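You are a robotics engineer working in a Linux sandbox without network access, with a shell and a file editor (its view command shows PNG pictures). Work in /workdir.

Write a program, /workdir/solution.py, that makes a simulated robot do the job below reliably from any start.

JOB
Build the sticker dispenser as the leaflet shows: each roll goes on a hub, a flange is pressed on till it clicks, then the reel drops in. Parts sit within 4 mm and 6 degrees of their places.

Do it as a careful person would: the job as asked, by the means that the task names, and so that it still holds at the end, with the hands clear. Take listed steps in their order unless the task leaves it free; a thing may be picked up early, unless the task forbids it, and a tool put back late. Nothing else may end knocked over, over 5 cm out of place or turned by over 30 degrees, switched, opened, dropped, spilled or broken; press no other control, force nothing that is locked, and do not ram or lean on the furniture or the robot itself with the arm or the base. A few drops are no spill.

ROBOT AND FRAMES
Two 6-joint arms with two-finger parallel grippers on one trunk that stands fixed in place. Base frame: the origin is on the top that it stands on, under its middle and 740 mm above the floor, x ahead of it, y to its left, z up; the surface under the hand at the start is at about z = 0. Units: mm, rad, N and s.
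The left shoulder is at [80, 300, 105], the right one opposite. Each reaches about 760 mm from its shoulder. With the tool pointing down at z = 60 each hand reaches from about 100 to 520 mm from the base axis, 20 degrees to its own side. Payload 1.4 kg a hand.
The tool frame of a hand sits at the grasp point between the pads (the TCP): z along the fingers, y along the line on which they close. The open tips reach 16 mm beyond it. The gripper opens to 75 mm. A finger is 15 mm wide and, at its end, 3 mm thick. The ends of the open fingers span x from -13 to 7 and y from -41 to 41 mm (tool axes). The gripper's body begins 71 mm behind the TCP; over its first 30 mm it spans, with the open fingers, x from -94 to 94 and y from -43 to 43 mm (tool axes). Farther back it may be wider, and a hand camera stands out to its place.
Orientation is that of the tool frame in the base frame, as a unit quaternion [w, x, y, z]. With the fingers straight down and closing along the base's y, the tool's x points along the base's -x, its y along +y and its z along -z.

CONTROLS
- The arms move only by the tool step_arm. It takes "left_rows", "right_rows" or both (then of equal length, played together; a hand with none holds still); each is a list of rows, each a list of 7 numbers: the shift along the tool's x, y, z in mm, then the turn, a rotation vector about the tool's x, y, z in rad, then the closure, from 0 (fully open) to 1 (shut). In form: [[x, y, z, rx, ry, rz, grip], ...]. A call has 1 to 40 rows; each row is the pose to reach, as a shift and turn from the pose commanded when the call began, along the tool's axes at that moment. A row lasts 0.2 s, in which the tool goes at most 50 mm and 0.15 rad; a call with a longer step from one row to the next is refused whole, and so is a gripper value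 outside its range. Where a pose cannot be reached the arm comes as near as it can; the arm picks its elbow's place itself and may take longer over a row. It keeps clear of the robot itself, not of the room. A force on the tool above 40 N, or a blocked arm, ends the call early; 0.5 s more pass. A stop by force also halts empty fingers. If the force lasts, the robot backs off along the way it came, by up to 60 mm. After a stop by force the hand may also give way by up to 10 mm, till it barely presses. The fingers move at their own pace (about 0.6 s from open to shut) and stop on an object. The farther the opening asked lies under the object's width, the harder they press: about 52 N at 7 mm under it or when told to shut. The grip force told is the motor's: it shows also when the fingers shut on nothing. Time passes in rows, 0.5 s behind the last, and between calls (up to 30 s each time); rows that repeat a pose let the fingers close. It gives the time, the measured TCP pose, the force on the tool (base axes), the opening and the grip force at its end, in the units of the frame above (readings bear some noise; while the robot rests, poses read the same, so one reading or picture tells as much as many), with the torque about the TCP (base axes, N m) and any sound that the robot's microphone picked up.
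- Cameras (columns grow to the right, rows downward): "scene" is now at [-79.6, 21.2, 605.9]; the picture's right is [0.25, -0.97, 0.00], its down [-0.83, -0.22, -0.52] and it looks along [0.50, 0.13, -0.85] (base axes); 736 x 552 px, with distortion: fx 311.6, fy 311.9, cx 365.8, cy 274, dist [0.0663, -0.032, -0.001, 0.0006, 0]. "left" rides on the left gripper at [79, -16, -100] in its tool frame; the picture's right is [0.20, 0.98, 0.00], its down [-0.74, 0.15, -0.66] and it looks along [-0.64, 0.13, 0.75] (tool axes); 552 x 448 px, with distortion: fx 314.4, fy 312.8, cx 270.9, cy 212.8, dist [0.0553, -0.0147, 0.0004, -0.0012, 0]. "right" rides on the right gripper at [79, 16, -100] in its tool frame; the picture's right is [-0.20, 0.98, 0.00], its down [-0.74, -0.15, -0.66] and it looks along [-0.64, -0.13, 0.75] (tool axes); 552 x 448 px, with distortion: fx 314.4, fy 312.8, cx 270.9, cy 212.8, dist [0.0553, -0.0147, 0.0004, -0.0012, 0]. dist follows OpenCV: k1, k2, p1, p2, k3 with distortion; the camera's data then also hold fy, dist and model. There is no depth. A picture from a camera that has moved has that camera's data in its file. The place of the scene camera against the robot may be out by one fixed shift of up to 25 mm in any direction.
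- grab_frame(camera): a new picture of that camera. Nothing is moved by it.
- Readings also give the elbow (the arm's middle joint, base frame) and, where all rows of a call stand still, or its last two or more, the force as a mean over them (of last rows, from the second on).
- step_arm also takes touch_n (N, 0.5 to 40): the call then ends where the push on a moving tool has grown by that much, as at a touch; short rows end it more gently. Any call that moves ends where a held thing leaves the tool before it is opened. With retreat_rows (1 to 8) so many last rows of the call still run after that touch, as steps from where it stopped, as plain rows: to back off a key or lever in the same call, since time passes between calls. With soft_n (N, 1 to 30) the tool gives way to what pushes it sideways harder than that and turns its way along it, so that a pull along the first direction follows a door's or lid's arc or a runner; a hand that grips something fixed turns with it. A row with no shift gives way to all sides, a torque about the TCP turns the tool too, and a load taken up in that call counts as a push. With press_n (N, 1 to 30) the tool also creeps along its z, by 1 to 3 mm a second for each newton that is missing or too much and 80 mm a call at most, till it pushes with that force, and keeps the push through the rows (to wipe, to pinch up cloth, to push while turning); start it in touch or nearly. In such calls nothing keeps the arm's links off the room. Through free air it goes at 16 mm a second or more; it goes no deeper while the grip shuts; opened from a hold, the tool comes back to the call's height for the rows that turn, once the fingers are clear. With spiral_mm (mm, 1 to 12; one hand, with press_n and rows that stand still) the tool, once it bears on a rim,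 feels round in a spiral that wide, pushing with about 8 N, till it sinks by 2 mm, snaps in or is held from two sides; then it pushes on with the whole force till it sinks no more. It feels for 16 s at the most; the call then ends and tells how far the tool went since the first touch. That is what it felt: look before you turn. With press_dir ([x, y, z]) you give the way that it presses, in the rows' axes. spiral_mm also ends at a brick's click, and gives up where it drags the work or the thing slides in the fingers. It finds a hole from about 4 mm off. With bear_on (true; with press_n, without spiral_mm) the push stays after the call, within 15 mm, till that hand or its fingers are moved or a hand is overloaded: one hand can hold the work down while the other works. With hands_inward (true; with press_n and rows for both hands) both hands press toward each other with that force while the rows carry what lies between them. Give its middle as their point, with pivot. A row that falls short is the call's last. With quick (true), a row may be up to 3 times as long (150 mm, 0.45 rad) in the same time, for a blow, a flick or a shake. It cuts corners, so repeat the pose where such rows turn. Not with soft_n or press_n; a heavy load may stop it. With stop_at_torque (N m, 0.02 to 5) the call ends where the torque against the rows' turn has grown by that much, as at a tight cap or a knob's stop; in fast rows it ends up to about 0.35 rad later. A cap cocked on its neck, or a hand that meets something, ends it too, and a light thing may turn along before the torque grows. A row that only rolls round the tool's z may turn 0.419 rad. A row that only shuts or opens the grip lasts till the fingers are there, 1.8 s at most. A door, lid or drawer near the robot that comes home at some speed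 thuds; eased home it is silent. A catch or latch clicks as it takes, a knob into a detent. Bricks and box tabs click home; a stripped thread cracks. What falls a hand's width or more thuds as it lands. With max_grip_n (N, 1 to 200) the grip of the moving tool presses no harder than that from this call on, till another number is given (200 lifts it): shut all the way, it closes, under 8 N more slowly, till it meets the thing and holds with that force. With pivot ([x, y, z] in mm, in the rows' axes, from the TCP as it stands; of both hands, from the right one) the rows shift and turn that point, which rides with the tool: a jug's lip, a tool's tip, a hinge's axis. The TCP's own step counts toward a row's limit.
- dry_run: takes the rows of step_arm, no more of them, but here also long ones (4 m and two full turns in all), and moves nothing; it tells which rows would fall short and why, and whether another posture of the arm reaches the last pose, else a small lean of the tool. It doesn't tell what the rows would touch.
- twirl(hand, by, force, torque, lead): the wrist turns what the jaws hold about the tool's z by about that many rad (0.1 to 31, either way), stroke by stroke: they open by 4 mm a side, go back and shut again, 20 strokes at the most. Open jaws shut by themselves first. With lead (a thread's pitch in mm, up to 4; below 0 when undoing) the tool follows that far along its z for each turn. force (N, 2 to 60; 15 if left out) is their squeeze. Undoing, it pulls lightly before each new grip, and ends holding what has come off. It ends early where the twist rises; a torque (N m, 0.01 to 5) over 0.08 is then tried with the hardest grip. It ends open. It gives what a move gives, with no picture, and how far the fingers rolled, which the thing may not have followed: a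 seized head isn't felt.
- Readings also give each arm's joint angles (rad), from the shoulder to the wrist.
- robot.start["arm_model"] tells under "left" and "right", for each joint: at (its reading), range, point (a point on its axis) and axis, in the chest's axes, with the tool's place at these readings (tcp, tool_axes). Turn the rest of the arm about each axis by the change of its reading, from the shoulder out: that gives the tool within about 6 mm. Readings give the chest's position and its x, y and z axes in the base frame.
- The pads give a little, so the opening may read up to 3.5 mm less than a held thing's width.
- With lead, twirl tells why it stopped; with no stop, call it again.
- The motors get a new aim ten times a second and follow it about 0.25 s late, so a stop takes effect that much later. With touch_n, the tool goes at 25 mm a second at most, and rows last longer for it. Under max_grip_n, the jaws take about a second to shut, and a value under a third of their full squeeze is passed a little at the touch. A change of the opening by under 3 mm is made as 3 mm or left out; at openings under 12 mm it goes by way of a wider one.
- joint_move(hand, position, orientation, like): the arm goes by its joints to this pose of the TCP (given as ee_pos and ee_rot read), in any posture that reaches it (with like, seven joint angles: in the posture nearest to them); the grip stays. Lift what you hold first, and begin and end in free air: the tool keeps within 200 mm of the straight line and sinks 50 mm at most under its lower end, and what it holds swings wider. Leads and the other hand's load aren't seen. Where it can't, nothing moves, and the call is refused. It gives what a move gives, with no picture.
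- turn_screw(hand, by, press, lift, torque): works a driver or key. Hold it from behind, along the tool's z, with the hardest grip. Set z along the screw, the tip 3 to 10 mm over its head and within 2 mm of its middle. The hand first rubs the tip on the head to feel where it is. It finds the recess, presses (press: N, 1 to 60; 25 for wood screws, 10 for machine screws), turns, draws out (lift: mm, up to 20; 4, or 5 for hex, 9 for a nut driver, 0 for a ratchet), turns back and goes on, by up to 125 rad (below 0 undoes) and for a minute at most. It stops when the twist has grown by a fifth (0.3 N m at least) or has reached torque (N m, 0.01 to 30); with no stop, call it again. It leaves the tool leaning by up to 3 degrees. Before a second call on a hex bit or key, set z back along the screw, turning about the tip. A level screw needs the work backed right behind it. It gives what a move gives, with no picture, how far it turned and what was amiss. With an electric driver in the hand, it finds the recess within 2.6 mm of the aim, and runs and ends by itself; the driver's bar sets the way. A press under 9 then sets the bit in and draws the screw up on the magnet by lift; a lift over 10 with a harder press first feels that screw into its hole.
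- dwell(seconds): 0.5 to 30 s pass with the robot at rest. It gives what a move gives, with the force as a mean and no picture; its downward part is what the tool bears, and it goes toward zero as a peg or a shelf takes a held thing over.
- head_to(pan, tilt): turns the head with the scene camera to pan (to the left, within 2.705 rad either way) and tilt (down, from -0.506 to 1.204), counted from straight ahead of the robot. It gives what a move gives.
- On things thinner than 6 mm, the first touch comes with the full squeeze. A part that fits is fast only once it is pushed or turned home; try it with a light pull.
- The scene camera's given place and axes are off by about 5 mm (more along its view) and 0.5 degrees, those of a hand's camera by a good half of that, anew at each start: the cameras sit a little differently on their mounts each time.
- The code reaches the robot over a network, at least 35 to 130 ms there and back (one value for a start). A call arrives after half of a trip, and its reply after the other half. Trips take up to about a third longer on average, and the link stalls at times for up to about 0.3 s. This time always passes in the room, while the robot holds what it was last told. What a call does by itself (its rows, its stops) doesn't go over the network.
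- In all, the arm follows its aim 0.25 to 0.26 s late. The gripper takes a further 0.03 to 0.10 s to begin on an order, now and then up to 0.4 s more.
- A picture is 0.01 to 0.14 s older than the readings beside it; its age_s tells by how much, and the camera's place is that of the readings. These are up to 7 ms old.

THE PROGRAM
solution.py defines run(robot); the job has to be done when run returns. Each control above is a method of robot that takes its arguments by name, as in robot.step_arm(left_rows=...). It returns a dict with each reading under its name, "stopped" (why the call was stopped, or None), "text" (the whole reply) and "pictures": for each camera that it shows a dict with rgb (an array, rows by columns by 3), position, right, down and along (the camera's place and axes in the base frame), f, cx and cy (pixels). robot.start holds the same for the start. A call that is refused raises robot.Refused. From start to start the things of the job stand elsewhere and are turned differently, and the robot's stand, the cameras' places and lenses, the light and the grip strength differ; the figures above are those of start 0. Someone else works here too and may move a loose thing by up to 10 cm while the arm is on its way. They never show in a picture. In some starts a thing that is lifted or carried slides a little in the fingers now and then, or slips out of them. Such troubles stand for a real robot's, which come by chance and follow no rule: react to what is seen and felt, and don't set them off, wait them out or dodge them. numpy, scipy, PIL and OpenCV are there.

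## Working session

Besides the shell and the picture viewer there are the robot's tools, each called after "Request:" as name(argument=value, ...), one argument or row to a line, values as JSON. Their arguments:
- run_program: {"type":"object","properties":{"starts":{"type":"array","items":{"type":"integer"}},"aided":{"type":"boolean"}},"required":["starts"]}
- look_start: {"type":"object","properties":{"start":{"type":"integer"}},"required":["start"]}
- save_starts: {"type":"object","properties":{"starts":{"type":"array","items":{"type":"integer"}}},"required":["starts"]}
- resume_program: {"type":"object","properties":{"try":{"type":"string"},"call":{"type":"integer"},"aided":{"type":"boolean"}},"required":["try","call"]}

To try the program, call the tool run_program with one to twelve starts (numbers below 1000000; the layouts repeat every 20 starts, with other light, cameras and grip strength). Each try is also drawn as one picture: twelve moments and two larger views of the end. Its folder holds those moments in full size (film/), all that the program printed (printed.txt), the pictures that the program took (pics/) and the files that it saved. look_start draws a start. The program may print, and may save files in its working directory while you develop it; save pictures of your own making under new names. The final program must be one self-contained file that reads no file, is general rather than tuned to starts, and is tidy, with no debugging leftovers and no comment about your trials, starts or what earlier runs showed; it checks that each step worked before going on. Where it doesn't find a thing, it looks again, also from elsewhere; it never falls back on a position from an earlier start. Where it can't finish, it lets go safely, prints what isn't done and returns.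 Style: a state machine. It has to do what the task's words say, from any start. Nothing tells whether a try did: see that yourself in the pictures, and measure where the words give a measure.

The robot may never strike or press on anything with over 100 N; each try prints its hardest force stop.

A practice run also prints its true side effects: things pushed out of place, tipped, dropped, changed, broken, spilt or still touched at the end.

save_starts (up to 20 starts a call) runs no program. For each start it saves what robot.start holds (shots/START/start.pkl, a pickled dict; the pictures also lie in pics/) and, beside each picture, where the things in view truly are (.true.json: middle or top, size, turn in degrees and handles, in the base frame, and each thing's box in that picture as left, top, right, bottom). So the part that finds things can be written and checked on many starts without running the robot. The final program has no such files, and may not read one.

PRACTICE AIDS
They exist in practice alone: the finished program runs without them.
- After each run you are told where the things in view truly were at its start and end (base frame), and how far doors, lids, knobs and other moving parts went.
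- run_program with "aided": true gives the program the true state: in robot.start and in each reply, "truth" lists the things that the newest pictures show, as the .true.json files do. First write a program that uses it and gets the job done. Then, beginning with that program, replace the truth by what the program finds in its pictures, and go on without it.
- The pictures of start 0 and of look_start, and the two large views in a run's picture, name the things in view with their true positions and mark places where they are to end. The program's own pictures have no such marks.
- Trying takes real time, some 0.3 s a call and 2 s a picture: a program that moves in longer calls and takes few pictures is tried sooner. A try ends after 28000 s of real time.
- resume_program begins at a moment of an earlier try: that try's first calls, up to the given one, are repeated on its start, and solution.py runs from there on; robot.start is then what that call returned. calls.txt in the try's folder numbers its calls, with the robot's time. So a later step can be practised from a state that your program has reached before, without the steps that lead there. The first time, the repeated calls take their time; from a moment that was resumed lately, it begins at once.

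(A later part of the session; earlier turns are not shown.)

Request:
run_program(
  starts=[860026,860027,860028,860029,860030,860031,860032,860033,860034,860035,860036,860037],
)

```text
start 860026: the program ran to its end; ended at 612 s after 366 calls; force stops 0; side effects: none; picture: runs/062_start860026/film.png
truly, at the start (base frame, mm): dispenser base middle [375.0, 30.0, 52.0], turned -90.0 degrees; side cheek middle [440.0, 230.0, 49.0], turned 180.0 degrees; reel hub middle [373.0, 206.0, 53.0], turned 65.0 degrees; yellow sticker roll middle [431.0, -304.0, 30.0], turned -105.0 degrees; side cheek middle [440.0, -170.0, 49.0], turned 180.0 degrees; reel hub middle [327.0, -187.0, 53.0], turned -160.0 degrees; red sticker roll middle [428.0, 346.0, 30.0], turned 87.0 degrees; peel bar middle [254.0, 30.0, 23.0], turned -90.0 degrees; reel flange middle [241.0, 251.0, 15.0], turned -85.0 degrees; reel flange middle [223.0, -195.0, 15.0], turned 73.0 degrees; yellow t-shirt middle [329.0, -528.0, 32.0], its own corners (two of the hem, then the upper outer ends) [[325.0, -449.0, 1.0], [333.0, -521.0, 1.0], [231.0, -577.0, 1.0], [406.0, -473.0, 1.0]], the middle of its top edge [307.0, -612.0, 5.0], 20% lying open; green work board middle [355.0, 30.0, 12.0], turned -90.0 degrees; duster middle [282.0, 595.0, 20.0], its own corners [[341.0, 618.0, 1.0], [401.0, 563.0, 24.0], [206.0, 548.0, 1.0], [282.0, 695.0, 1.0]], 23% lying open; sticker dispenser leaflet middle [625.0, 26.0, 133.0], turned -91.0 degrees
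truly, at the end (base frame, mm): dispenser base middle [375.0, 30.0, 52.0], turned -90.0 degrees; side cheek middle [375.0, 117.0, 55.0], turned -90.0 degrees; reel hub middle [393.0, 77.0, 74.0], turned -180.0 degrees; yellow sticker roll middle [393.0, 77.0, 73.0], turned -180.0 degrees; side cheek middle [375.0, -57.0, 55.0], turned -90.0 degrees; reel hub middle [394.0, -17.0, 74.0], turned 0.0 degrees; red sticker roll middle [394.0, -16.0, 73.0], turned 0.0 degrees; peel bar middle [344.0, 30.0, 49.0], turned -90.0 degrees; reel flange middle [393.0, 105.0, 74.0], turned 0.0 degrees; reel flange middle [394.0, -45.0, 74.0], turned 0.0 degrees; duster middle [282.0, 595.0, 20.0], its own corners [[341.0, 618.0, 1.0], [401.0, 563.0, 24.0], [206.0, 548.0, 1.0], [282.0, 695.0, 1.0]], 23% lying open; yellow t-shirt middle [329.0, -528.0, 32.0], its own corners (two of the hem, then the upper outer ends) [[325.0, -449.0, 1.0], [333.0, -521.0, 1.0], [231.0, -577.0, 1.0], [406.0, -473.0, 1.0]], the middle of its top edge [307.0, -612.0, 5.0], 20% lying open
The dispenser is built.

start 860027: the program ran to its end; ended at 506 s after 320 calls; force stops 0; side effects: none; picture: runs/062_start860027/film.png
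truly, at the start (base frame, mm): dispenser base middle [401.0, 104.0, 52.0], turned 85.0 degrees; side cheek middle [440.0, 330.0, 49.0], turned -180.0 degrees; reel hub middle [388.0, 336.0, 46.0], turned -101.0 degrees; yellow sticker roll middle [402.0, -200.0, 30.0], turned 17.0 degrees; side cheek middle [440.0, -70.0, 49.0], turned 180.0 degrees; reel hub middle [335.0, -55.0, 55.0], turned 90.0 degrees; red sticker roll middle [387.0, 445.0, 30.0], turned -6.0 degrees; peel bar middle [254.0, 130.0, 23.0], turned -90.0 degrees; reel flange middle [207.0, -151.0, 13.0], turned -22.0 degrees; yellow t-shirt middle [329.0, -428.0, 32.0], its own corners (two of the hem, then the upper outer ends) [[325.0, -349.0, 1.0], [333.0, -421.0, 1.0], [231.0, -477.0, 1.0], [406.0, -373.0, 1.0]], the middle of its top edge [307.0, -512.0, 5.0], 20% lying open; green work board middle [355.0, 130.0, 12.0], turned -90.0 degrees; sticker dispenser leaflet middle [628.0, 128.0, 133.0], turned -90.0 degrees; duster middle [282.0, 695.0, 20.0], its own corners [[341.0, 718.0, 1.0], [401.0, 663.0, 24.0], [206.0, 648.0, 1.0], [282.0, 795.0, 1.0]], 23% lying open
truly, at the end (base frame, mm): dispenser base middle [401.0, 104.0, 52.0], turned 85.0 degrees; side cheek middle [409.0, 191.0, 55.0], turned 85.0 degrees; reel hub middle [387.0, 153.0, 74.0], turned -5.0 degrees; yellow sticker roll middle [379.0, 61.0, 73.0], turned 174.0 degrees; side cheek middle [393.0, 18.0, 55.0], turned 85.0 degrees; reel hub middle [379.0, 60.0, 74.0], turned 174.0 degrees; red sticker roll middle [386.0, 153.0, 73.0], turned 175.0 degrees; peel bar middle [430.0, 101.0, 49.0], turned -95.0 degrees; reel flange middle [389.0, 181.0, 74.0], turned -5.0 degrees; reel flange middle [376.0, 32.0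, 74.0], turned -6.0 degrees; duster middle [282.0, 695.0, 20.0], its own corners [[341.0, 718.0, 1.0], [401.0, 663.0, 24.0], [206.0, 648.0, 1.0], [282.0, 795.0, 1.0]], 23% lying open; yellow t-shirt middle [329.0, -428.0, 32.0], its own corners (two of the hem, then the upper outer ends) [[325.0, -349.0, 1.0], [333.0, -421.0, 1.0], [231.0, -477.0, 1.0], [406.0, -373.0, 1.0]], the middle of its top edge [307.0, -512.0, 5.0], 20% lying open
The dispenser is built.

start 860028: the program ran to its end; ended at 792 s after 447 calls; force stops 0; side effects: none; picture: runs/062_start860028/film.png
truly, at the start (base frame, mm): dispenser base middle [375.0, 30.0, 52.0], turned -90.0 degrees; side cheek middle [440.0, 230.0, 49.0], turned 180.0 degrees; reel hub middle [428.0, 171.0, 28.0], turned -175.0 degrees; yellow sticker roll middle [362.0, -292.0, 30.0], turned -112.0 degrees; side cheek middle [440.0, -170.0, 49.0], turned 180.0 degrees; reel hub middle [411.0, -144.0, 44.0], turned 93.0 degrees; red sticker roll middle [402.0, 346.0, 30.0], turned -128.0 degrees; peel bar middle [254.0, 30.0, 23.0], turned -90.0 degrees; reel flange middle [196.0, 260.0, 11.0], turned 98.0 degrees; reel flange middle [213.0, -189.0, 15.0], turned 63.0 degrees; yellow t-shirt middle [329.0, -528.0, 32.0], its own corners (two of the hem, then the upper outer ends) [[325.0, -449.0, 1.0], [333.0, -521.0, 1.0], [231.0, -577.0, 1.0], [406.0, -473.0, 1.0]], the middle of its top edge [307.0, -612.0, 5.0], 20% lying open; green work board middle [355.0, 30.0, 12.0], turned -90.0 degrees; sticker dispenser leaflet middle [631.0, 86.0, 133.0], turned -90.0 degrees; duster middle [282.0, 595.0, 20.0], its own corners [[341.0, 618.0, 1.0], [401.0, 563.0, 24.0], [206.0, 548.0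, 1.0], [282.0, 695.0, 1.0]], 23% lying open
truly, at the end (base frame, mm): dispenser base middle [375.0, 30.0, 52.0], turned -90.0 degrees; side cheek middle [375.0, 117.0, 55.0], turned -90.0 degrees; reel hub middle [393.0, -17.0, 74.0], turned 0.0 degrees; yellow sticker roll middle [392.0, 77.0, 73.0], turned 1.0 degrees; side cheek middle [375.0, -57.0, 55.0], turned -90.0 degrees; reel hub middle [393.0, 78.0, 74.0], turned -179.0 degrees; red sticker roll middle [393.0, -17.0, 73.0], turned 180.0 degrees; peel bar middle [344.0, 28.0, 49.0], turned -90.0 degrees; reel flange middle [393.0, -45.0, 74.0], turned 0.0 degrees; reel flange middle [392.0, 106.0, 74.0], turned 1.0 degrees; duster middle [282.0, 595.0, 20.0], its own corners [[341.0, 618.0, 1.0], [401.0, 563.0, 24.0], [206.0, 548.0, 1.0], [282.0, 695.0, 1.0]], 23% lying open; yellow t-shirt middle [329.0, -528.0, 32.0], its own corners (two of the hem, then the upper outer ends) [[325.0, -449.0, 1.0], [333.0, -521.0, 1.0], [231.0, -577.0, 1.0], [406.0, -473.0, 1.0]], the middle of its top edge [307.0, -612.0, 5.0], 20% lying open
Trouble with the hub for the red roll: the load has slipped in the fingers.
The dispenser is built.

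start 860029: the program ran to its end; ended at 539 s after 314 calls; force stops 0; side effects: none; picture: runs/062_start860029/film.png
truly, at the start (base frame, mm): dispenser base middle [375.0, 130.0, 52.0], turned -90.0 degrees; side cheek middle [440.0, 330.0, 49.0], turned 180.0 degrees; reel hub middle [341.0, 284.0, 53.0], turned -87.0 degrees; yellow sticker roll middle [421.0, -202.0, 30.0], turned -60.0 degrees; side cheek middle [440.0, -70.0, 49.0], turned 180.0 degrees; reel hub middle [335.0, -55.0, 55.0], turned 90.0 degrees; red sticker roll middle [375.0, 488.0, 26.0], turned 69.0 degrees; peel bar middle [254.0, 130.0, 23.0], turned -90.0 degrees; reel flange middle [222.0, -239.0, 6.0], turned 68.0 degrees; yellow t-shirt middle [329.0, -428.0, 32.0], its own corners (two of the hem, then the upper outer ends) [[325.0, -349.0, 1.0], [333.0, -421.0, 1.0], [231.0, -477.0, 1.0], [406.0, -373.0, 1.0]], the middle of its top edge [307.0, -512.0, 5.0], 20% lying open; green work board middle [355.0, 130.0, 12.0], turned -90.0 degrees; sticker dispenser leaflet middle [615.0, 112.0, 133.0], turned -91.0 degrees; duster middle [282.0, 695.0, 20.0], its own corners [[341.0, 718.0, 1.0], [401.0, 663.0, 24.0], [206.0, 648.0, 1.0], [282.0, 795.0, 1.0]], 23% lying open
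truly, at the end (base frame, mm): dispenser base middle [375.0, 130.0, 52.0], turned -90.0 degrees; side cheek middle [375.0, 217.0, 55.0], turned -90.0 degrees; reel hub middle [394.0, 84.0, 74.0], turned 0.0 degrees; yellow sticker roll middle [393.0, 176.0, 73.0], turned 0.0 degrees; side cheek middle [375.0, 43.0, 55.0], turned -90.0 degrees; reel hub middle [392.0, 177.0, 74.0], turned -180.0 degrees; red sticker roll middle [394.0, 83.0, 73.0], turned 180.0 degrees; peel bar middle [344.0, 130.0, 49.0], turned -90.0 degrees; reel flange middle [394.0, 56.0, 74.0], turned 0.0 degrees; reel flange middle [392.0, 205.0, 74.0], turned -180.0 degrees; duster middle [282.0, 695.0, 20.0], its own corners [[341.0, 718.0, 1.0], [401.0, 663.0, 24.0], [206.0, 648.0, 1.0], [282.0, 795.0, 1.0]], 23% lying open; yellow t-shirt middle [329.0, -428.0, 32.0], its own corners (two of the hem, then the upper outer ends) [[325.0, -349.0, 1.0], [333.0, -421.0, 1.0], [231.0, -477.0, 1.0], [406.0, -373.0, 1.0]], the middle of its top edge [307.0, -512.0, 5.0], 20% lying open
The dispenser is built.

start 860030: the program ran to its end; ended at 532 s after 327 calls; force stops 0; side effects: none; picture: runs/062_start860030/film.png
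truly, at the start (base frame, mm): dispenser base middle [346.0, 24.0, 52.0], turned -173.0 degrees; side cheek middle [390.0, 280.0, 49.0], turned 180.0 degrees; reel hub middle [323.0, 253.0, 53.0], turned -2.0 degrees; yellow sticker roll middle [335.0, -232.0, 30.0], turned 155.0 degrees; side cheek middle [390.0, -120.0, 49.0], turned 180.0 degrees; reel hub middle [285.0, -105.0, 55.0], turned 90.0 degrees; red sticker roll middle [390.0, 412.0, 30.0], turned 76.0 degrees; peel bar middle [204.0, 80.0, 23.0], turned -90.0 degrees; reel flange middle [209.0, 306.0, 15.0], turned -88.0 degrees; reel flange middle [117.0, -133.0, 6.0], turned 87.0 degrees; yellow t-shirt middle [279.0, -478.0, 32.0], its own corners (two of the hem, then the upper outer ends) [[275.0, -399.0, 1.0], [283.0, -471.0, 1.0], [181.0, -527.0, 1.0], [356.0, -423.0, 1.0]], the middle of its top edge [257.0, -562.0, 5.0], 20% lying open; green work board middle [305.0, 80.0, 12.0], turned -90.0 degrees; sticker dispenser leaflet middle [576.0, 92.0, 133.0], turned -90.0 degrees; duster middle [232.0, 645.0, 20.0], its own corners [[291.0, 668.0, 1.0], [351.0, 613.0, 24.0], [156.0, 598.0, 1.0], [232.0, 745.0, 1.0]], 23% lying open
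truly, at the end (base frame, mm): dispenser base middle [346.0, 24.0, 52.0], turned -173.0 degrees; side cheek middle [432.0, 35.0, 55.0], turned -173.0 degrees; reel hub middle [302.0, 0.0, 74.0], turned -82.0 degrees; yellow sticker roll middle [393.0, 11.0, 73.0], turned 98.0 degrees; side cheek middle [260.0, 13.0, 55.0], turned -173.0 degrees; reel hub middle [394.0, 12.0, 74.0], turned -82.0 degrees; red sticker roll middle [303.0, 0.0, 73.0], turned -82.0 degrees; peel bar middle [343.0, 54.0, 49.0], turned 7.0 degrees; reel flange middle [274.0, -4.0, 74.0], turned 98.0 degrees; reel flange middle [422.0, 16.0, 74.0], turned -82.0 degrees; yellow t-shirt middle [279.0, -478.0, 32.0], its own corners (two of the hem, then the upper outer ends) [[275.0, -399.0, 1.0], [283.0, -471.0, 1.0], [181.0, -527.0, 1.0], [356.0, -423.0, 1.0]], the middle of its top edge [257.0, -562.0, 5.0], 20% lying open
The dispenser is built.

start 860031: the program ran to its end; ended at 469 s after 296 calls; force stops 0; side effects: none; picture: runs/062_start860031/film.png
truly, at the start (base frame, mm): dispenser base middle [375.0, 30.0, 52.0], turned -90.0 degrees; side cheek middle [440.0, 230.0, 49.0], turned 180.0 degrees; reel hub middle [349.0, 245.0, 53.0], turned 107.0 degrees; yellow sticker roll middle [400.0, -322.0, 27.0], turned -172.0 degrees; side cheek middle [440.0, -170.0, 49.0], turned 180.0 degrees; reel hub middle [335.0, -155.0, 55.0], turned 90.0 degrees; red sticker roll middle [419.0, 383.0, 27.0], turned -116.0 degrees; peel bar middle [254.0, 30.0, 23.0], turned -90.0 degrees; reel flange middle [209.0, 374.0, 13.0], turned -145.0 degrees; reel flange middle [240.0, -175.0, 15.0], turned 66.0 degrees; yellow t-shirt middle [329.0, -528.0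, 32.0], its own corners (two of the hem, then the upper outer ends) [[325.0, -449.0, 1.0], [333.0, -521.0, 1.0], [231.0, -577.0, 1.0], [406.0, -473.0, 1.0]], the middle of its top edge [307.0, -612.0, 5.0], 20% lying open; green work board middle [355.0, 30.0, 12.0], turned -90.0 degrees; sticker dispenser leaflet middle [623.0, 50.0, 133.0], turned -92.0 degrees; duster middle [282.0, 595.0, 20.0], its own corners [[341.0, 618.0, 1.0], [401.0, 563.0, 24.0], [206.0, 548.0, 1.0], [282.0, 695.0, 1.0]], 23% lying open
truly, at the end (base frame, mm): dispenser base middle [375.0, 30.0, 52.0], turned -90.0 degrees; side cheek middle [375.0, 117.0, 55.0], turned -90.0 degrees; reel hub middle [393.0, -16.0, 74.0], turned 0.0 degrees; yellow sticker roll middle [392.0, 77.0, 73.0], turned 0.0 degrees; side cheek middle [375.0, -57.0, 55.0], turned -90.0 degrees; reel hub middle [392.0, 78.0, 74.0], turned -180.0 degrees; red sticker roll middle [393.0, -16.0, 73.0], turned -180.0 degrees; peel bar middle [344.0, 30.0, 49.0], turned -90.0 degrees; reel flange middle [393.0, -44.0, 74.0], turned 0.0 degrees; reel flange middle [392.0, 106.0, 74.0], turned -180.0 degrees; duster middle [282.0, 595.0, 20.0], its own corners [[341.0, 618.0, 1.0], [401.0, 563.0, 24.0], [206.0, 548.0, 1.0], [282.0, 695.0, 1.0]], 23% lying open; yellow t-shirt middle [329.0, -528.0, 32.0], its own corners (two of the hem, then the upper outer ends) [[325.0, -449.0, 1.0], [333.0, -521.0, 1.0], [231.0, -577.0, 1.0], [406.0, -473.0, 1.0]], the middle of its top edge [307.0, -612.0, 5.0], 20% lying open
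The dispenser is built.

start 860032: the program ran to its end; ended at 631 s after 379 calls; force stops 0; side effects: none; picture: runs/062_start860032/film.png
truly, at the start (base frame, mm): dispenser base middle [311.0, 101.0, 52.0], turned 87.0 degrees; side cheek middle [390.0, 280.0, 49.0], turned 180.0 degrees; reel hub middle [326.0, 290.0, 53.0], turned -80.0 degrees; yellow sticker roll middle [301.0, -217.0, 30.0], turned 54.0 degrees; side cheek middle [390.0, -120.0, 49.0], turned 180.0 degrees; reel hub middle [188.0, -109.0, 27.0], turned -21.0 degrees; red sticker roll middle [296.0, 430.0, 28.0], turned 67.0 degrees; peel bar middle [204.0, 80.0, 23.0], turned -90.0 degrees; reel flange middle [195.0, 363.0, 15.0], turned 173.0 degrees; reel flange middle [166.0, -241.0, 15.0], turned 74.0 degrees; yellow t-shirt middle [279.0, -478.0, 32.0], its own corners (two of the hem, then the upper outer ends) [[275.0, -399.0, 1.0], [283.0, -471.0, 1.0], [181.0, -527.0, 1.0], [356.0, -423.0, 1.0]], the middle of its top edge [257.0, -562.0, 5.0], 20% lying open; green work board middle [305.0, 80.0, 12.0], turned -90.0 degrees; sticker dispenser leaflet middle [566.0, 83.0, 133.0], turned -88.0 degrees; duster middle [232.0, 645.0, 20.0], its own corners [[291.0, 668.0, 1.0], [351.0, 613.0, 24.0], [156.0, 598.0, 1.0], [232.0, 745.0, 1.0]], 23% lying open
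truly, at the end (base frame, mm): dispenser base middle [311.0, 101.0, 52.0], turned 87.0 degrees; side cheek middle [315.0, 188.0, 55.0], turned 87.0 degrees; reel hub middle [295.0, 149.0, 74.0], turned -2.0 degrees; yellow sticker roll middle [292.0, 57.0, 73.0], turned 177.0 degrees; side cheek middle [307.0, 14.0, 55.0], turned 87.0 degrees; reel hub middle [292.0, 56.0, 74.0], turned 177.0 degrees; red sticker roll middle [295.0, 149.0, 73.0], turned 178.0 degrees; peel bar middle [342.0, 100.0, 49.0], turned -93.0 degrees; reel flange middle [296.0, 177.0, 74.0], turned -2.0 degrees; reel flange middle [290.0, 28.0, 74.0], turned -3.0 degrees; duster middle [232.0, 645.0, 20.0], its own corners [[291.0, 668.0, 1.0], [351.0, 613.0, 24.0], [156.0, 598.0, 1.0], [232.0, 745.0, 1.0]], 23% lying open; yellow t-shirt middle [279.0, -478.0, 32.0], its own corners (two of the hem, then the upper outer ends) [[275.0, -399.0, 1.0], [283.0, -471.0, 1.0], [181.0, -527.0, 1.0], [356.0, -423.0, 1.0]], the middle of its top edge [257.0, -562.0, 5.0], 20% lying open
The dispenser is built.

start 860033: the program ran to its end; ended at 675 s after 418 calls; force stops 0; side effects: none; picture: runs/062_start860033/film.png
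truly, at the start (base frame, mm): dispenser base middle [375.0, -270.0, 52.0], turned -90.0 degrees; side cheek middle [440.0, -70.0, 49.0], turned 180.0 degrees; reel hub middle [380.0, -58.0, 53.0], turned -98.0 degrees; yellow sticker roll middle [427.0, -625.0, 27.0], turned -156.0 degrees; side cheek middle [440.0, -470.0, 49.0], turned 180.0 degrees; reel hub middle [380.0, -434.0, 53.0], turned -38.0 degrees; red sticker roll middle [438.0, 121.0, 21.0], turned 7.0 degrees; peel bar middle [254.0, -270.0, 23.0], turned -90.0 degrees; reel flange middle [277.0, 60.0, 15.0], turned 84.0 degrees; reel flange middle [255.0, -454.0, 15.0], turned -73.0 degrees; duster middle [282.0, 295.0, 20.0], its own corners [[341.0, 318.0, 1.0], [401.0, 263.0, 24.0], [206.0, 248.0, 1.0], [282.0, 395.0, 1.0]], 23% lying open; yellow t-shirt middle [329.0, -828.0, 32.0], its own corners (two of the hem, then the upper outer ends) [[325.0, -749.0, 1.0], [333.0, -821.0, 1.0], [231.0, -877.0, 1.0], [406.0, -773.0, 1.0]], the middle of its top edge [307.0, -912.0, 5.0], 20% lying open; green work board middle [355.0, -270.0, 12.0], turned -90.0 degrees
truly, at the end (base frame, mm): dispenser base middle [375.0, -270.0, 52.0], turned -90.0 degrees; side cheek middle [375.0, -357.0, 55.0], turned -90.0 degrees; reel hub middle [393.0, -224.0, 74.0], turned -179.0 degrees; yellow sticker roll middle [394.0, -224.0, 73.0], turned -180.0 degrees; side cheek middle [375.0, -183.0, 55.0], turned -90.0 degrees; reel hub middle [393.0, -316.0, 74.0], turned 0.0 degrees; red sticker roll middle [393.0, -315.0, 73.0], turned 180.0 degrees; peel bar middle [345.0, -270.0, 49.0], turned -90.0 degrees; reel flange middle [393.0, -344.0, 74.0], turned 0.0 degrees; reel flange middle [393.0,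 -196.0, 74.0], turned -180.0 degrees; duster middle [282.0, 295.0, 20.0], its own corners [[341.0, 318.0, 1.0], [401.0, 263.0, 24.0], [206.0, 248.0, 1.0], [282.0, 395.0, 1.0]], 23% lying open; yellow t-shirt middle [329.0, -828.0, 32.0], its own corners (two of the hem, then the upper outer ends) [[325.0, -749.0, 1.0], [333.0, -821.0, 1.0], [231.0, -877.0, 1.0], [406.0, -773.0, 1.0]], the middle of its top edge [307.0, -912.0, 5.0], 20% lying open
The dispenser is built.

start 860034: the program ran to its end; ended at 788 s after 501 calls; force stops 0; side effects: none; picture: runs/062_start860034/film.png
truly, at the start (base frame, mm): dispenser base middle [375.0, 130.0, 52.0], turned -90.0 degrees; side cheek middle [440.0, 330.0, 49.0], turned 180.0 degrees; reel hub middle [375.0, 322.0, 53.0], turned 162.0 degrees; yellow sticker roll middle [510.0, -142.0, 27.0], turned 24.0 degrees; side cheek middle [440.0, -70.0, 49.0], turned 180.0 degrees; reel hub middle [366.0, -57.0, 53.0], turned 37.0 degrees; red sticker roll middle [261.0, 302.0, 30.0], turned -123.0 degrees; peel bar middle [254.0, 130.0, 23.0], turned -90.0 degrees; reel flange middle [229.0, 528.0, 6.0], turned -29.0 degrees; reel flange middle [197.0, -219.0, 11.0], turned 61.0 degrees; yellow t-shirt middle [329.0, -428.0, 32.0], its own corners (two of the hem, then the upper outer ends) [[325.0, -349.0, 1.0], [333.0, -421.0, 1.0], [231.0, -477.0, 1.0], [406.0, -373.0, 1.0]], the middle of its top edge [307.0, -512.0, 5.0], 20% lying open; green work board middle [355.0, 130.0, 12.0], turned -90.0 degrees; sticker dispenser leaflet middle [631.0, 134.0, 133.0], turned -91.0 degrees; duster middle [282.0, 695.0, 20.0], its own corners [[341.0, 718.0, 1.0], [401.0, 663.0, 24.0], [206.0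, 648.0, 1.0], [282.0, 795.0, 1.0]], 23% lying open
truly, at the end (base frame, mm): dispenser base middle [375.0, 130.0, 52.0], turned -90.0 degrees; side cheek middle [375.0, 217.0, 55.0], turned -90.0 degrees; reel hub middle [393.0, 83.0, 74.0], turned 0.0 degrees; yellow sticker roll middle [393.0, 175.0, 73.0], turned 1.0 degrees; side cheek middle [375.0, 43.0, 55.0], turned -90.0 degrees; reel hub middle [393.0, 176.0, 74.0], turned 1.0 degrees; red sticker roll middle [393.0, 84.0, 73.0], turned 0.0 degrees; peel bar middle [344.0, 129.0, 49.0], turned -90.0 degrees; reel flange middle [393.0, 55.0, 74.0], turned 0.0 degrees; reel flange middle [392.0, 204.0, 74.0], turned -179.0 degrees; yellow t-shirt middle [329.0, -428.0, 32.0], its own corners (two of the hem, then the upper outer ends) [[325.0, -349.0, 1.0], [333.0, -421.0, 1.0], [231.0, -477.0, 1.0], [406.0, -373.0, 1.0]], the middle of its top edge [307.0, -512.0, 5.0], 20% lying open; duster middle [282.0, 695.0, 20.0], its own corners [[341.0, 718.0, 1.0], [401.0, 663.0, 24.0], [206.0, 648.0, 1.0], [282.0, 795.0, 1.0]], 23% lying open
The dispenser is built.

start 860035: the program ran to its end; ended at 567 s after 354 calls; force stops 0; side effects: none; picture: runs/062_start860035/film.png
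truly, at the start (base frame, mm): dispenser base middle [347.0, 50.0, 52.0], turned 3.0 degrees; side cheek middle [390.0, 280.0, 49.0], turned 180.0 degrees; reel hub middle [330.0, 236.0, 53.0], turned -139.0 degrees; yellow sticker roll middle [361.0, -285.0, 26.0], turned 104.0 degrees; side cheek middle [390.0, -120.0, 49.0], turned 180.0 degrees; reel hub middle [285.0, -105.0, 55.0], turned 90.0 degrees; red sticker roll middle [307.0, 452.0, 21.0], turned 8.0 degrees; peel bar middle [204.0, 80.0, 23.0], turned -90.0 degrees; reel flange middle [244.0, 352.0, 15.0], turned 90.0 degrees; reel flange middle [198.0, -204.0, 15.0], turned 45.0 degrees; yellow t-shirt middle [279.0, -478.0, 32.0], its own corners (two of the hem, then the upper outer ends) [[275.0, -399.0, 1.0], [283.0, -471.0, 1.0], [181.0, -527.0, 1.0], [356.0, -423.0, 1.0]], the middle of its top edge [257.0, -562.0, 5.0], 20% lying open; green work board middle [305.0, 80.0, 12.0], turned -90.0 degrees; sticker dispenser leaflet middle [576.0, 71.0, 133.0], turned -91.0 degrees; duster middle [232.0, 645.0, 20.0], its own corners [[291.0, 668.0, 1.0], [351.0, 613.0, 24.0], [156.0, 598.0, 1.0], [232.0, 745.0, 1.0]], 23% lying open
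truly, at the end (base frame, mm): dispenser base middle [347.0, 50.0, 52.0], turned 3.0 degrees; side cheek middle [260.0, 45.0, 55.0], turned 3.0 degrees; reel hub middle [392.0, 71.0, 74.0], turned -86.0 degrees; yellow sticker roll middle [301.0, 64.0, 73.0], turned -87.0 degrees; side cheek middle [434.0, 56.0, 55.0], turned 4.0 degrees; reel hub middle [300.0, 65.0, 74.0], turned 93.0 degrees; red sticker roll middle [391.0, 71.0, 73.0], turned -86.0 degrees; peel bar middle [351.0, 21.0, 49.0], turned -176.0 degrees; reel flange middle [420.0, 73.0, 74.0], turned 94.0 degrees; reel flange middle [272.0, 63.0, 74.0], turned 93.0 degrees; yellow t-shirt middle [279.0, -478.0, 32.0], its own corners (two of the hem, then the upper outer ends) [[275.0, -399.0, 1.0], [283.0, -471.0, 1.0], [181.0, -527.0, 1.0], [356.0, -423.0, 1.0]], the middle of its top edge [257.0, -562.0, 5.0], 20% lying open
The dispenser is built.

start 860036: the program ran to its end; ended at 610 s after 364 calls; force stops 0; side effects: none; picture: runs/062_start860036/film.png
truly, at the start (base frame, mm): dispenser base middle [375.0, -220.0, 52.0], turned -90.0 degrees; side cheek middle [440.0, -20.0, 49.0], turned 180.0 degrees; reel hub middle [335.0, -35.0, 55.0], turned 90.0 degrees; yellow sticker roll middle [424.0, -557.0, 30.0], turned 39.0 degrees; side cheek middle [440.0, -420.0, 49.0], turned 180.0 degrees; reel hub middle [359.0, -440.0, 53.0], turned 132.0 degrees; red sticker roll middle [364.0, 137.0, 27.0], turned 80.0 degrees; peel bar middle [254.0, -220.0, 23.0], turned -90.0 degrees; reel flange middle [245.0, 75.0, 15.0], turned -178.0 degrees; reel flange middle [212.0, -423.0, 14.0], turned 11.0 degrees; duster middle [282.0, 345.0, 20.0], its own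 corners [[341.0, 368.0, 1.0], [401.0, 313.0, 24.0], [206.0, 298.0, 1.0], [282.0, 445.0, 1.0]], 23% lying open; yellow t-shirt middle [329.0, -778.0, 32.0], its own corners (two of the hem, then the upper outer ends) [[325.0, -699.0, 1.0], [333.0, -771.0, 1.0], [231.0, -827.0, 1.0], [406.0, -723.0, 1.0]], the middle of its top edge [307.0, -862.0, 5.0], 20% lying open; green work board middle [355.0, -220.0, 12.0], turned -90.0 degrees
truly, at the end (base frame, mm): dispenser base middle [375.0, -220.0, 52.0], turned -90.0 degrees; side cheek middle [375.0, -307.0, 55.0], turned -90.0 degrees; reel hub middle [393.0, -174.0, 74.0], turned 0.0 degrees; yellow sticker roll middle [393.0, -175.0, 73.0], turned 0.0 degrees; side cheek middle [375.0, -133.0, 55.0], turned -90.0 degrees; reel hub middle [394.0, -266.0, 74.0], turned -180.0 degrees; red sticker roll middle [394.0, -266.0, 73.0], turned -180.0 degrees; peel bar middle [345.0, -221.0, 49.0], turned -90.0 degrees; reel flange middle [394.0, -294.0, 74.0], turned 0.0 degrees; reel flange middle [393.0, -146.0, 74.0], turned 0.0 degrees; yellow t-shirt middle [329.0, -778.0, 32.0], its own corners (two of the hem, then the upper outer ends) [[325.0, -699.0, 1.0], [333.0, -771.0, 1.0], [231.0, -827.0, 1.0], [406.0, -723.0, 1.0]], the middle of its top edge [307.0, -862.0, 5.0], 20% lying open; duster middle [282.0, 345.0, 20.0], its own corners [[341.0, 368.0, 1.0], [401.0, 313.0, 24.0], [206.0, 298.0, 1.0], [282.0, 445.0, 1.0]], 23% lying open
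The dispenser is built.

start 860037: the program ran to its end; ended at 523 s after 325 calls; force stops 0; side effects: none; picture: runs/062_start860037/film.png
truly, at the start (base frame, mm): dispenser base middle [366.0, 6.0, 52.0], turned 89.0 degrees; side cheek middle [440.0, 230.0, 49.0], turned 180.0 degrees; reel hub middle [331.0, 182.0, 53.0], turned -105.0 degrees; yellow sticker roll middle [404.0, -266.0, 30.0], turned 106.0 degrees; side cheek middle [440.0, -170.0, 49.0], turned 180.0 degrees; reel hub middle [335.0, -155.0, 55.0], turned 90.0 degrees; red sticker roll middle [447.0, 360.0, 30.0], turned 113.0 degrees; peel bar middle [254.0, 30.0, 23.0], turned -90.0 degrees; reel flange middle [208.0, 273.0, 13.0], turned -164.0 degrees; reel flange middle [238.0, -314.0, 14.0], turned -64.0 degrees; yellow t-shirt middle [329.0, -528.0, 32.0], its own corners (two of the hem, then the upper outer ends) [[325.0, -449.0, 1.0], [333.0, -521.0, 1.0], [231.0, -577.0, 1.0], [406.0, -473.0, 1.0]], the middle of its top edge [307.0, -612.0, 5.0], 20% lying open; green work board middle [355.0, 30.0, 12.0], turned -90.0 degrees; duster middle [282.0, 595.0, 20.0], its own corners [[341.0, 618.0, 1.0], [401.0, 563.0, 24.0], [206.0, 548.0, 1.0], [282.0, 695.0, 1.0]], 23% lying open; sticker dispenser leaflet middle [621.0, 41.0, 133.0], turned -93.0 degrees
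truly, at the end (base frame, mm): dispenser base middle [366.0, 6.0, 52.0], turned 89.0 degrees; side cheek middle [367.0, 93.0, 55.0], turned 89.0 degrees; reel hub middle [348.0, 54.0, 74.0], turned -1.0 degrees; yellow sticker roll middle [347.0, -40.0, 73.0], turned -1.0 degrees; side cheek middle [364.0, -81.0, 55.0], turned 89.0 degrees; reel hub middle [347.0, -40.0, 74.0], turned 179.0 degrees; red sticker roll middle [348.0, 53.0, 73.0], turned -1.0 degrees; peel bar middle [396.0, 5.0, 49.0], turned -91.0 degrees; reel flange middle [349.0, 82.0, 74.0], turned -1.0 degrees; reel flange middle [346.0, -68.0, 74.0], turned 179.0 degrees; duster middle [282.0, 595.0, 20.0], its own corners [[341.0, 618.0, 1.0], [401.0, 563.0, 24.0], [206.0, 548.0, 1.0], [282.0, 695.0, 1.0]], 23% lying open; yellow t-shirt middle [329.0, -528.0, 32.0], its own corners (two of the hem, then the upper outer ends) [[325.0, -449.0, 1.0], [333.0, -521.0, 1.0], [231.0, -577.0, 1.0], [406.0, -473.0, 1.0]], the middle of its top edge [307.0, -612.0, 5.0], 20% lying open
The dispenser is built.
```

```bash
cd /workdir; cmp solution.py final_v4.py; awk '{printf "%s%s", substr($4,1,1)=="s"?"m":substr($4,1,1), ($1%60==0?"|"$1"@"int($2)"\n":"")}' runs/062_start860034/calls.txt
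```

```text
mmmjmjgmgmgmmgmgmhghghgmggmgmmmmgmgmgmmgmgmmmmmggmgmgmmmmgmg|60@127
mgmmmgmgmgmgmmmmmggmmgmgmmmmgmgmgmgmgmmgmgmmgmgmmgmgmmmmgmgm|120@204
mmmgmgmmgmgmmmmgmgmmmmgmmmgmgmgmmmgmgmmgmgmgmmmgmgmmgmgmmgmg|180@266
gmgmmggmmgmgmmmmgmgmgmmmgmgmmmgmgmmmmgmgmmgmgmgmmmmmggmmgmgm|240@351
mmmmmgmgmggmgmmmmmggmmggmmggmgmgmmmmgmmgmgmmmgmgmmmmmmmmmggm|300@455
gmgmmmmgmgmggmgmmggmmgmgmgmmmmgmgmgmgmmmgmmgmgmmmmmggmgmmmmg|360@552
mgmgmmgmgmgmmmmmggmggmgmmmmgmgmgmmgmgmmmmmggmgmgmmmmgmgmggmg|420@645
mmmmmmmmggmmgmmmmmmmgmmgmgmmmgmmgmgmmmmmgmggmgmgmgmmmmmmmgmg|480@751
mgmmmgmgmmmmmggmgmggm
```

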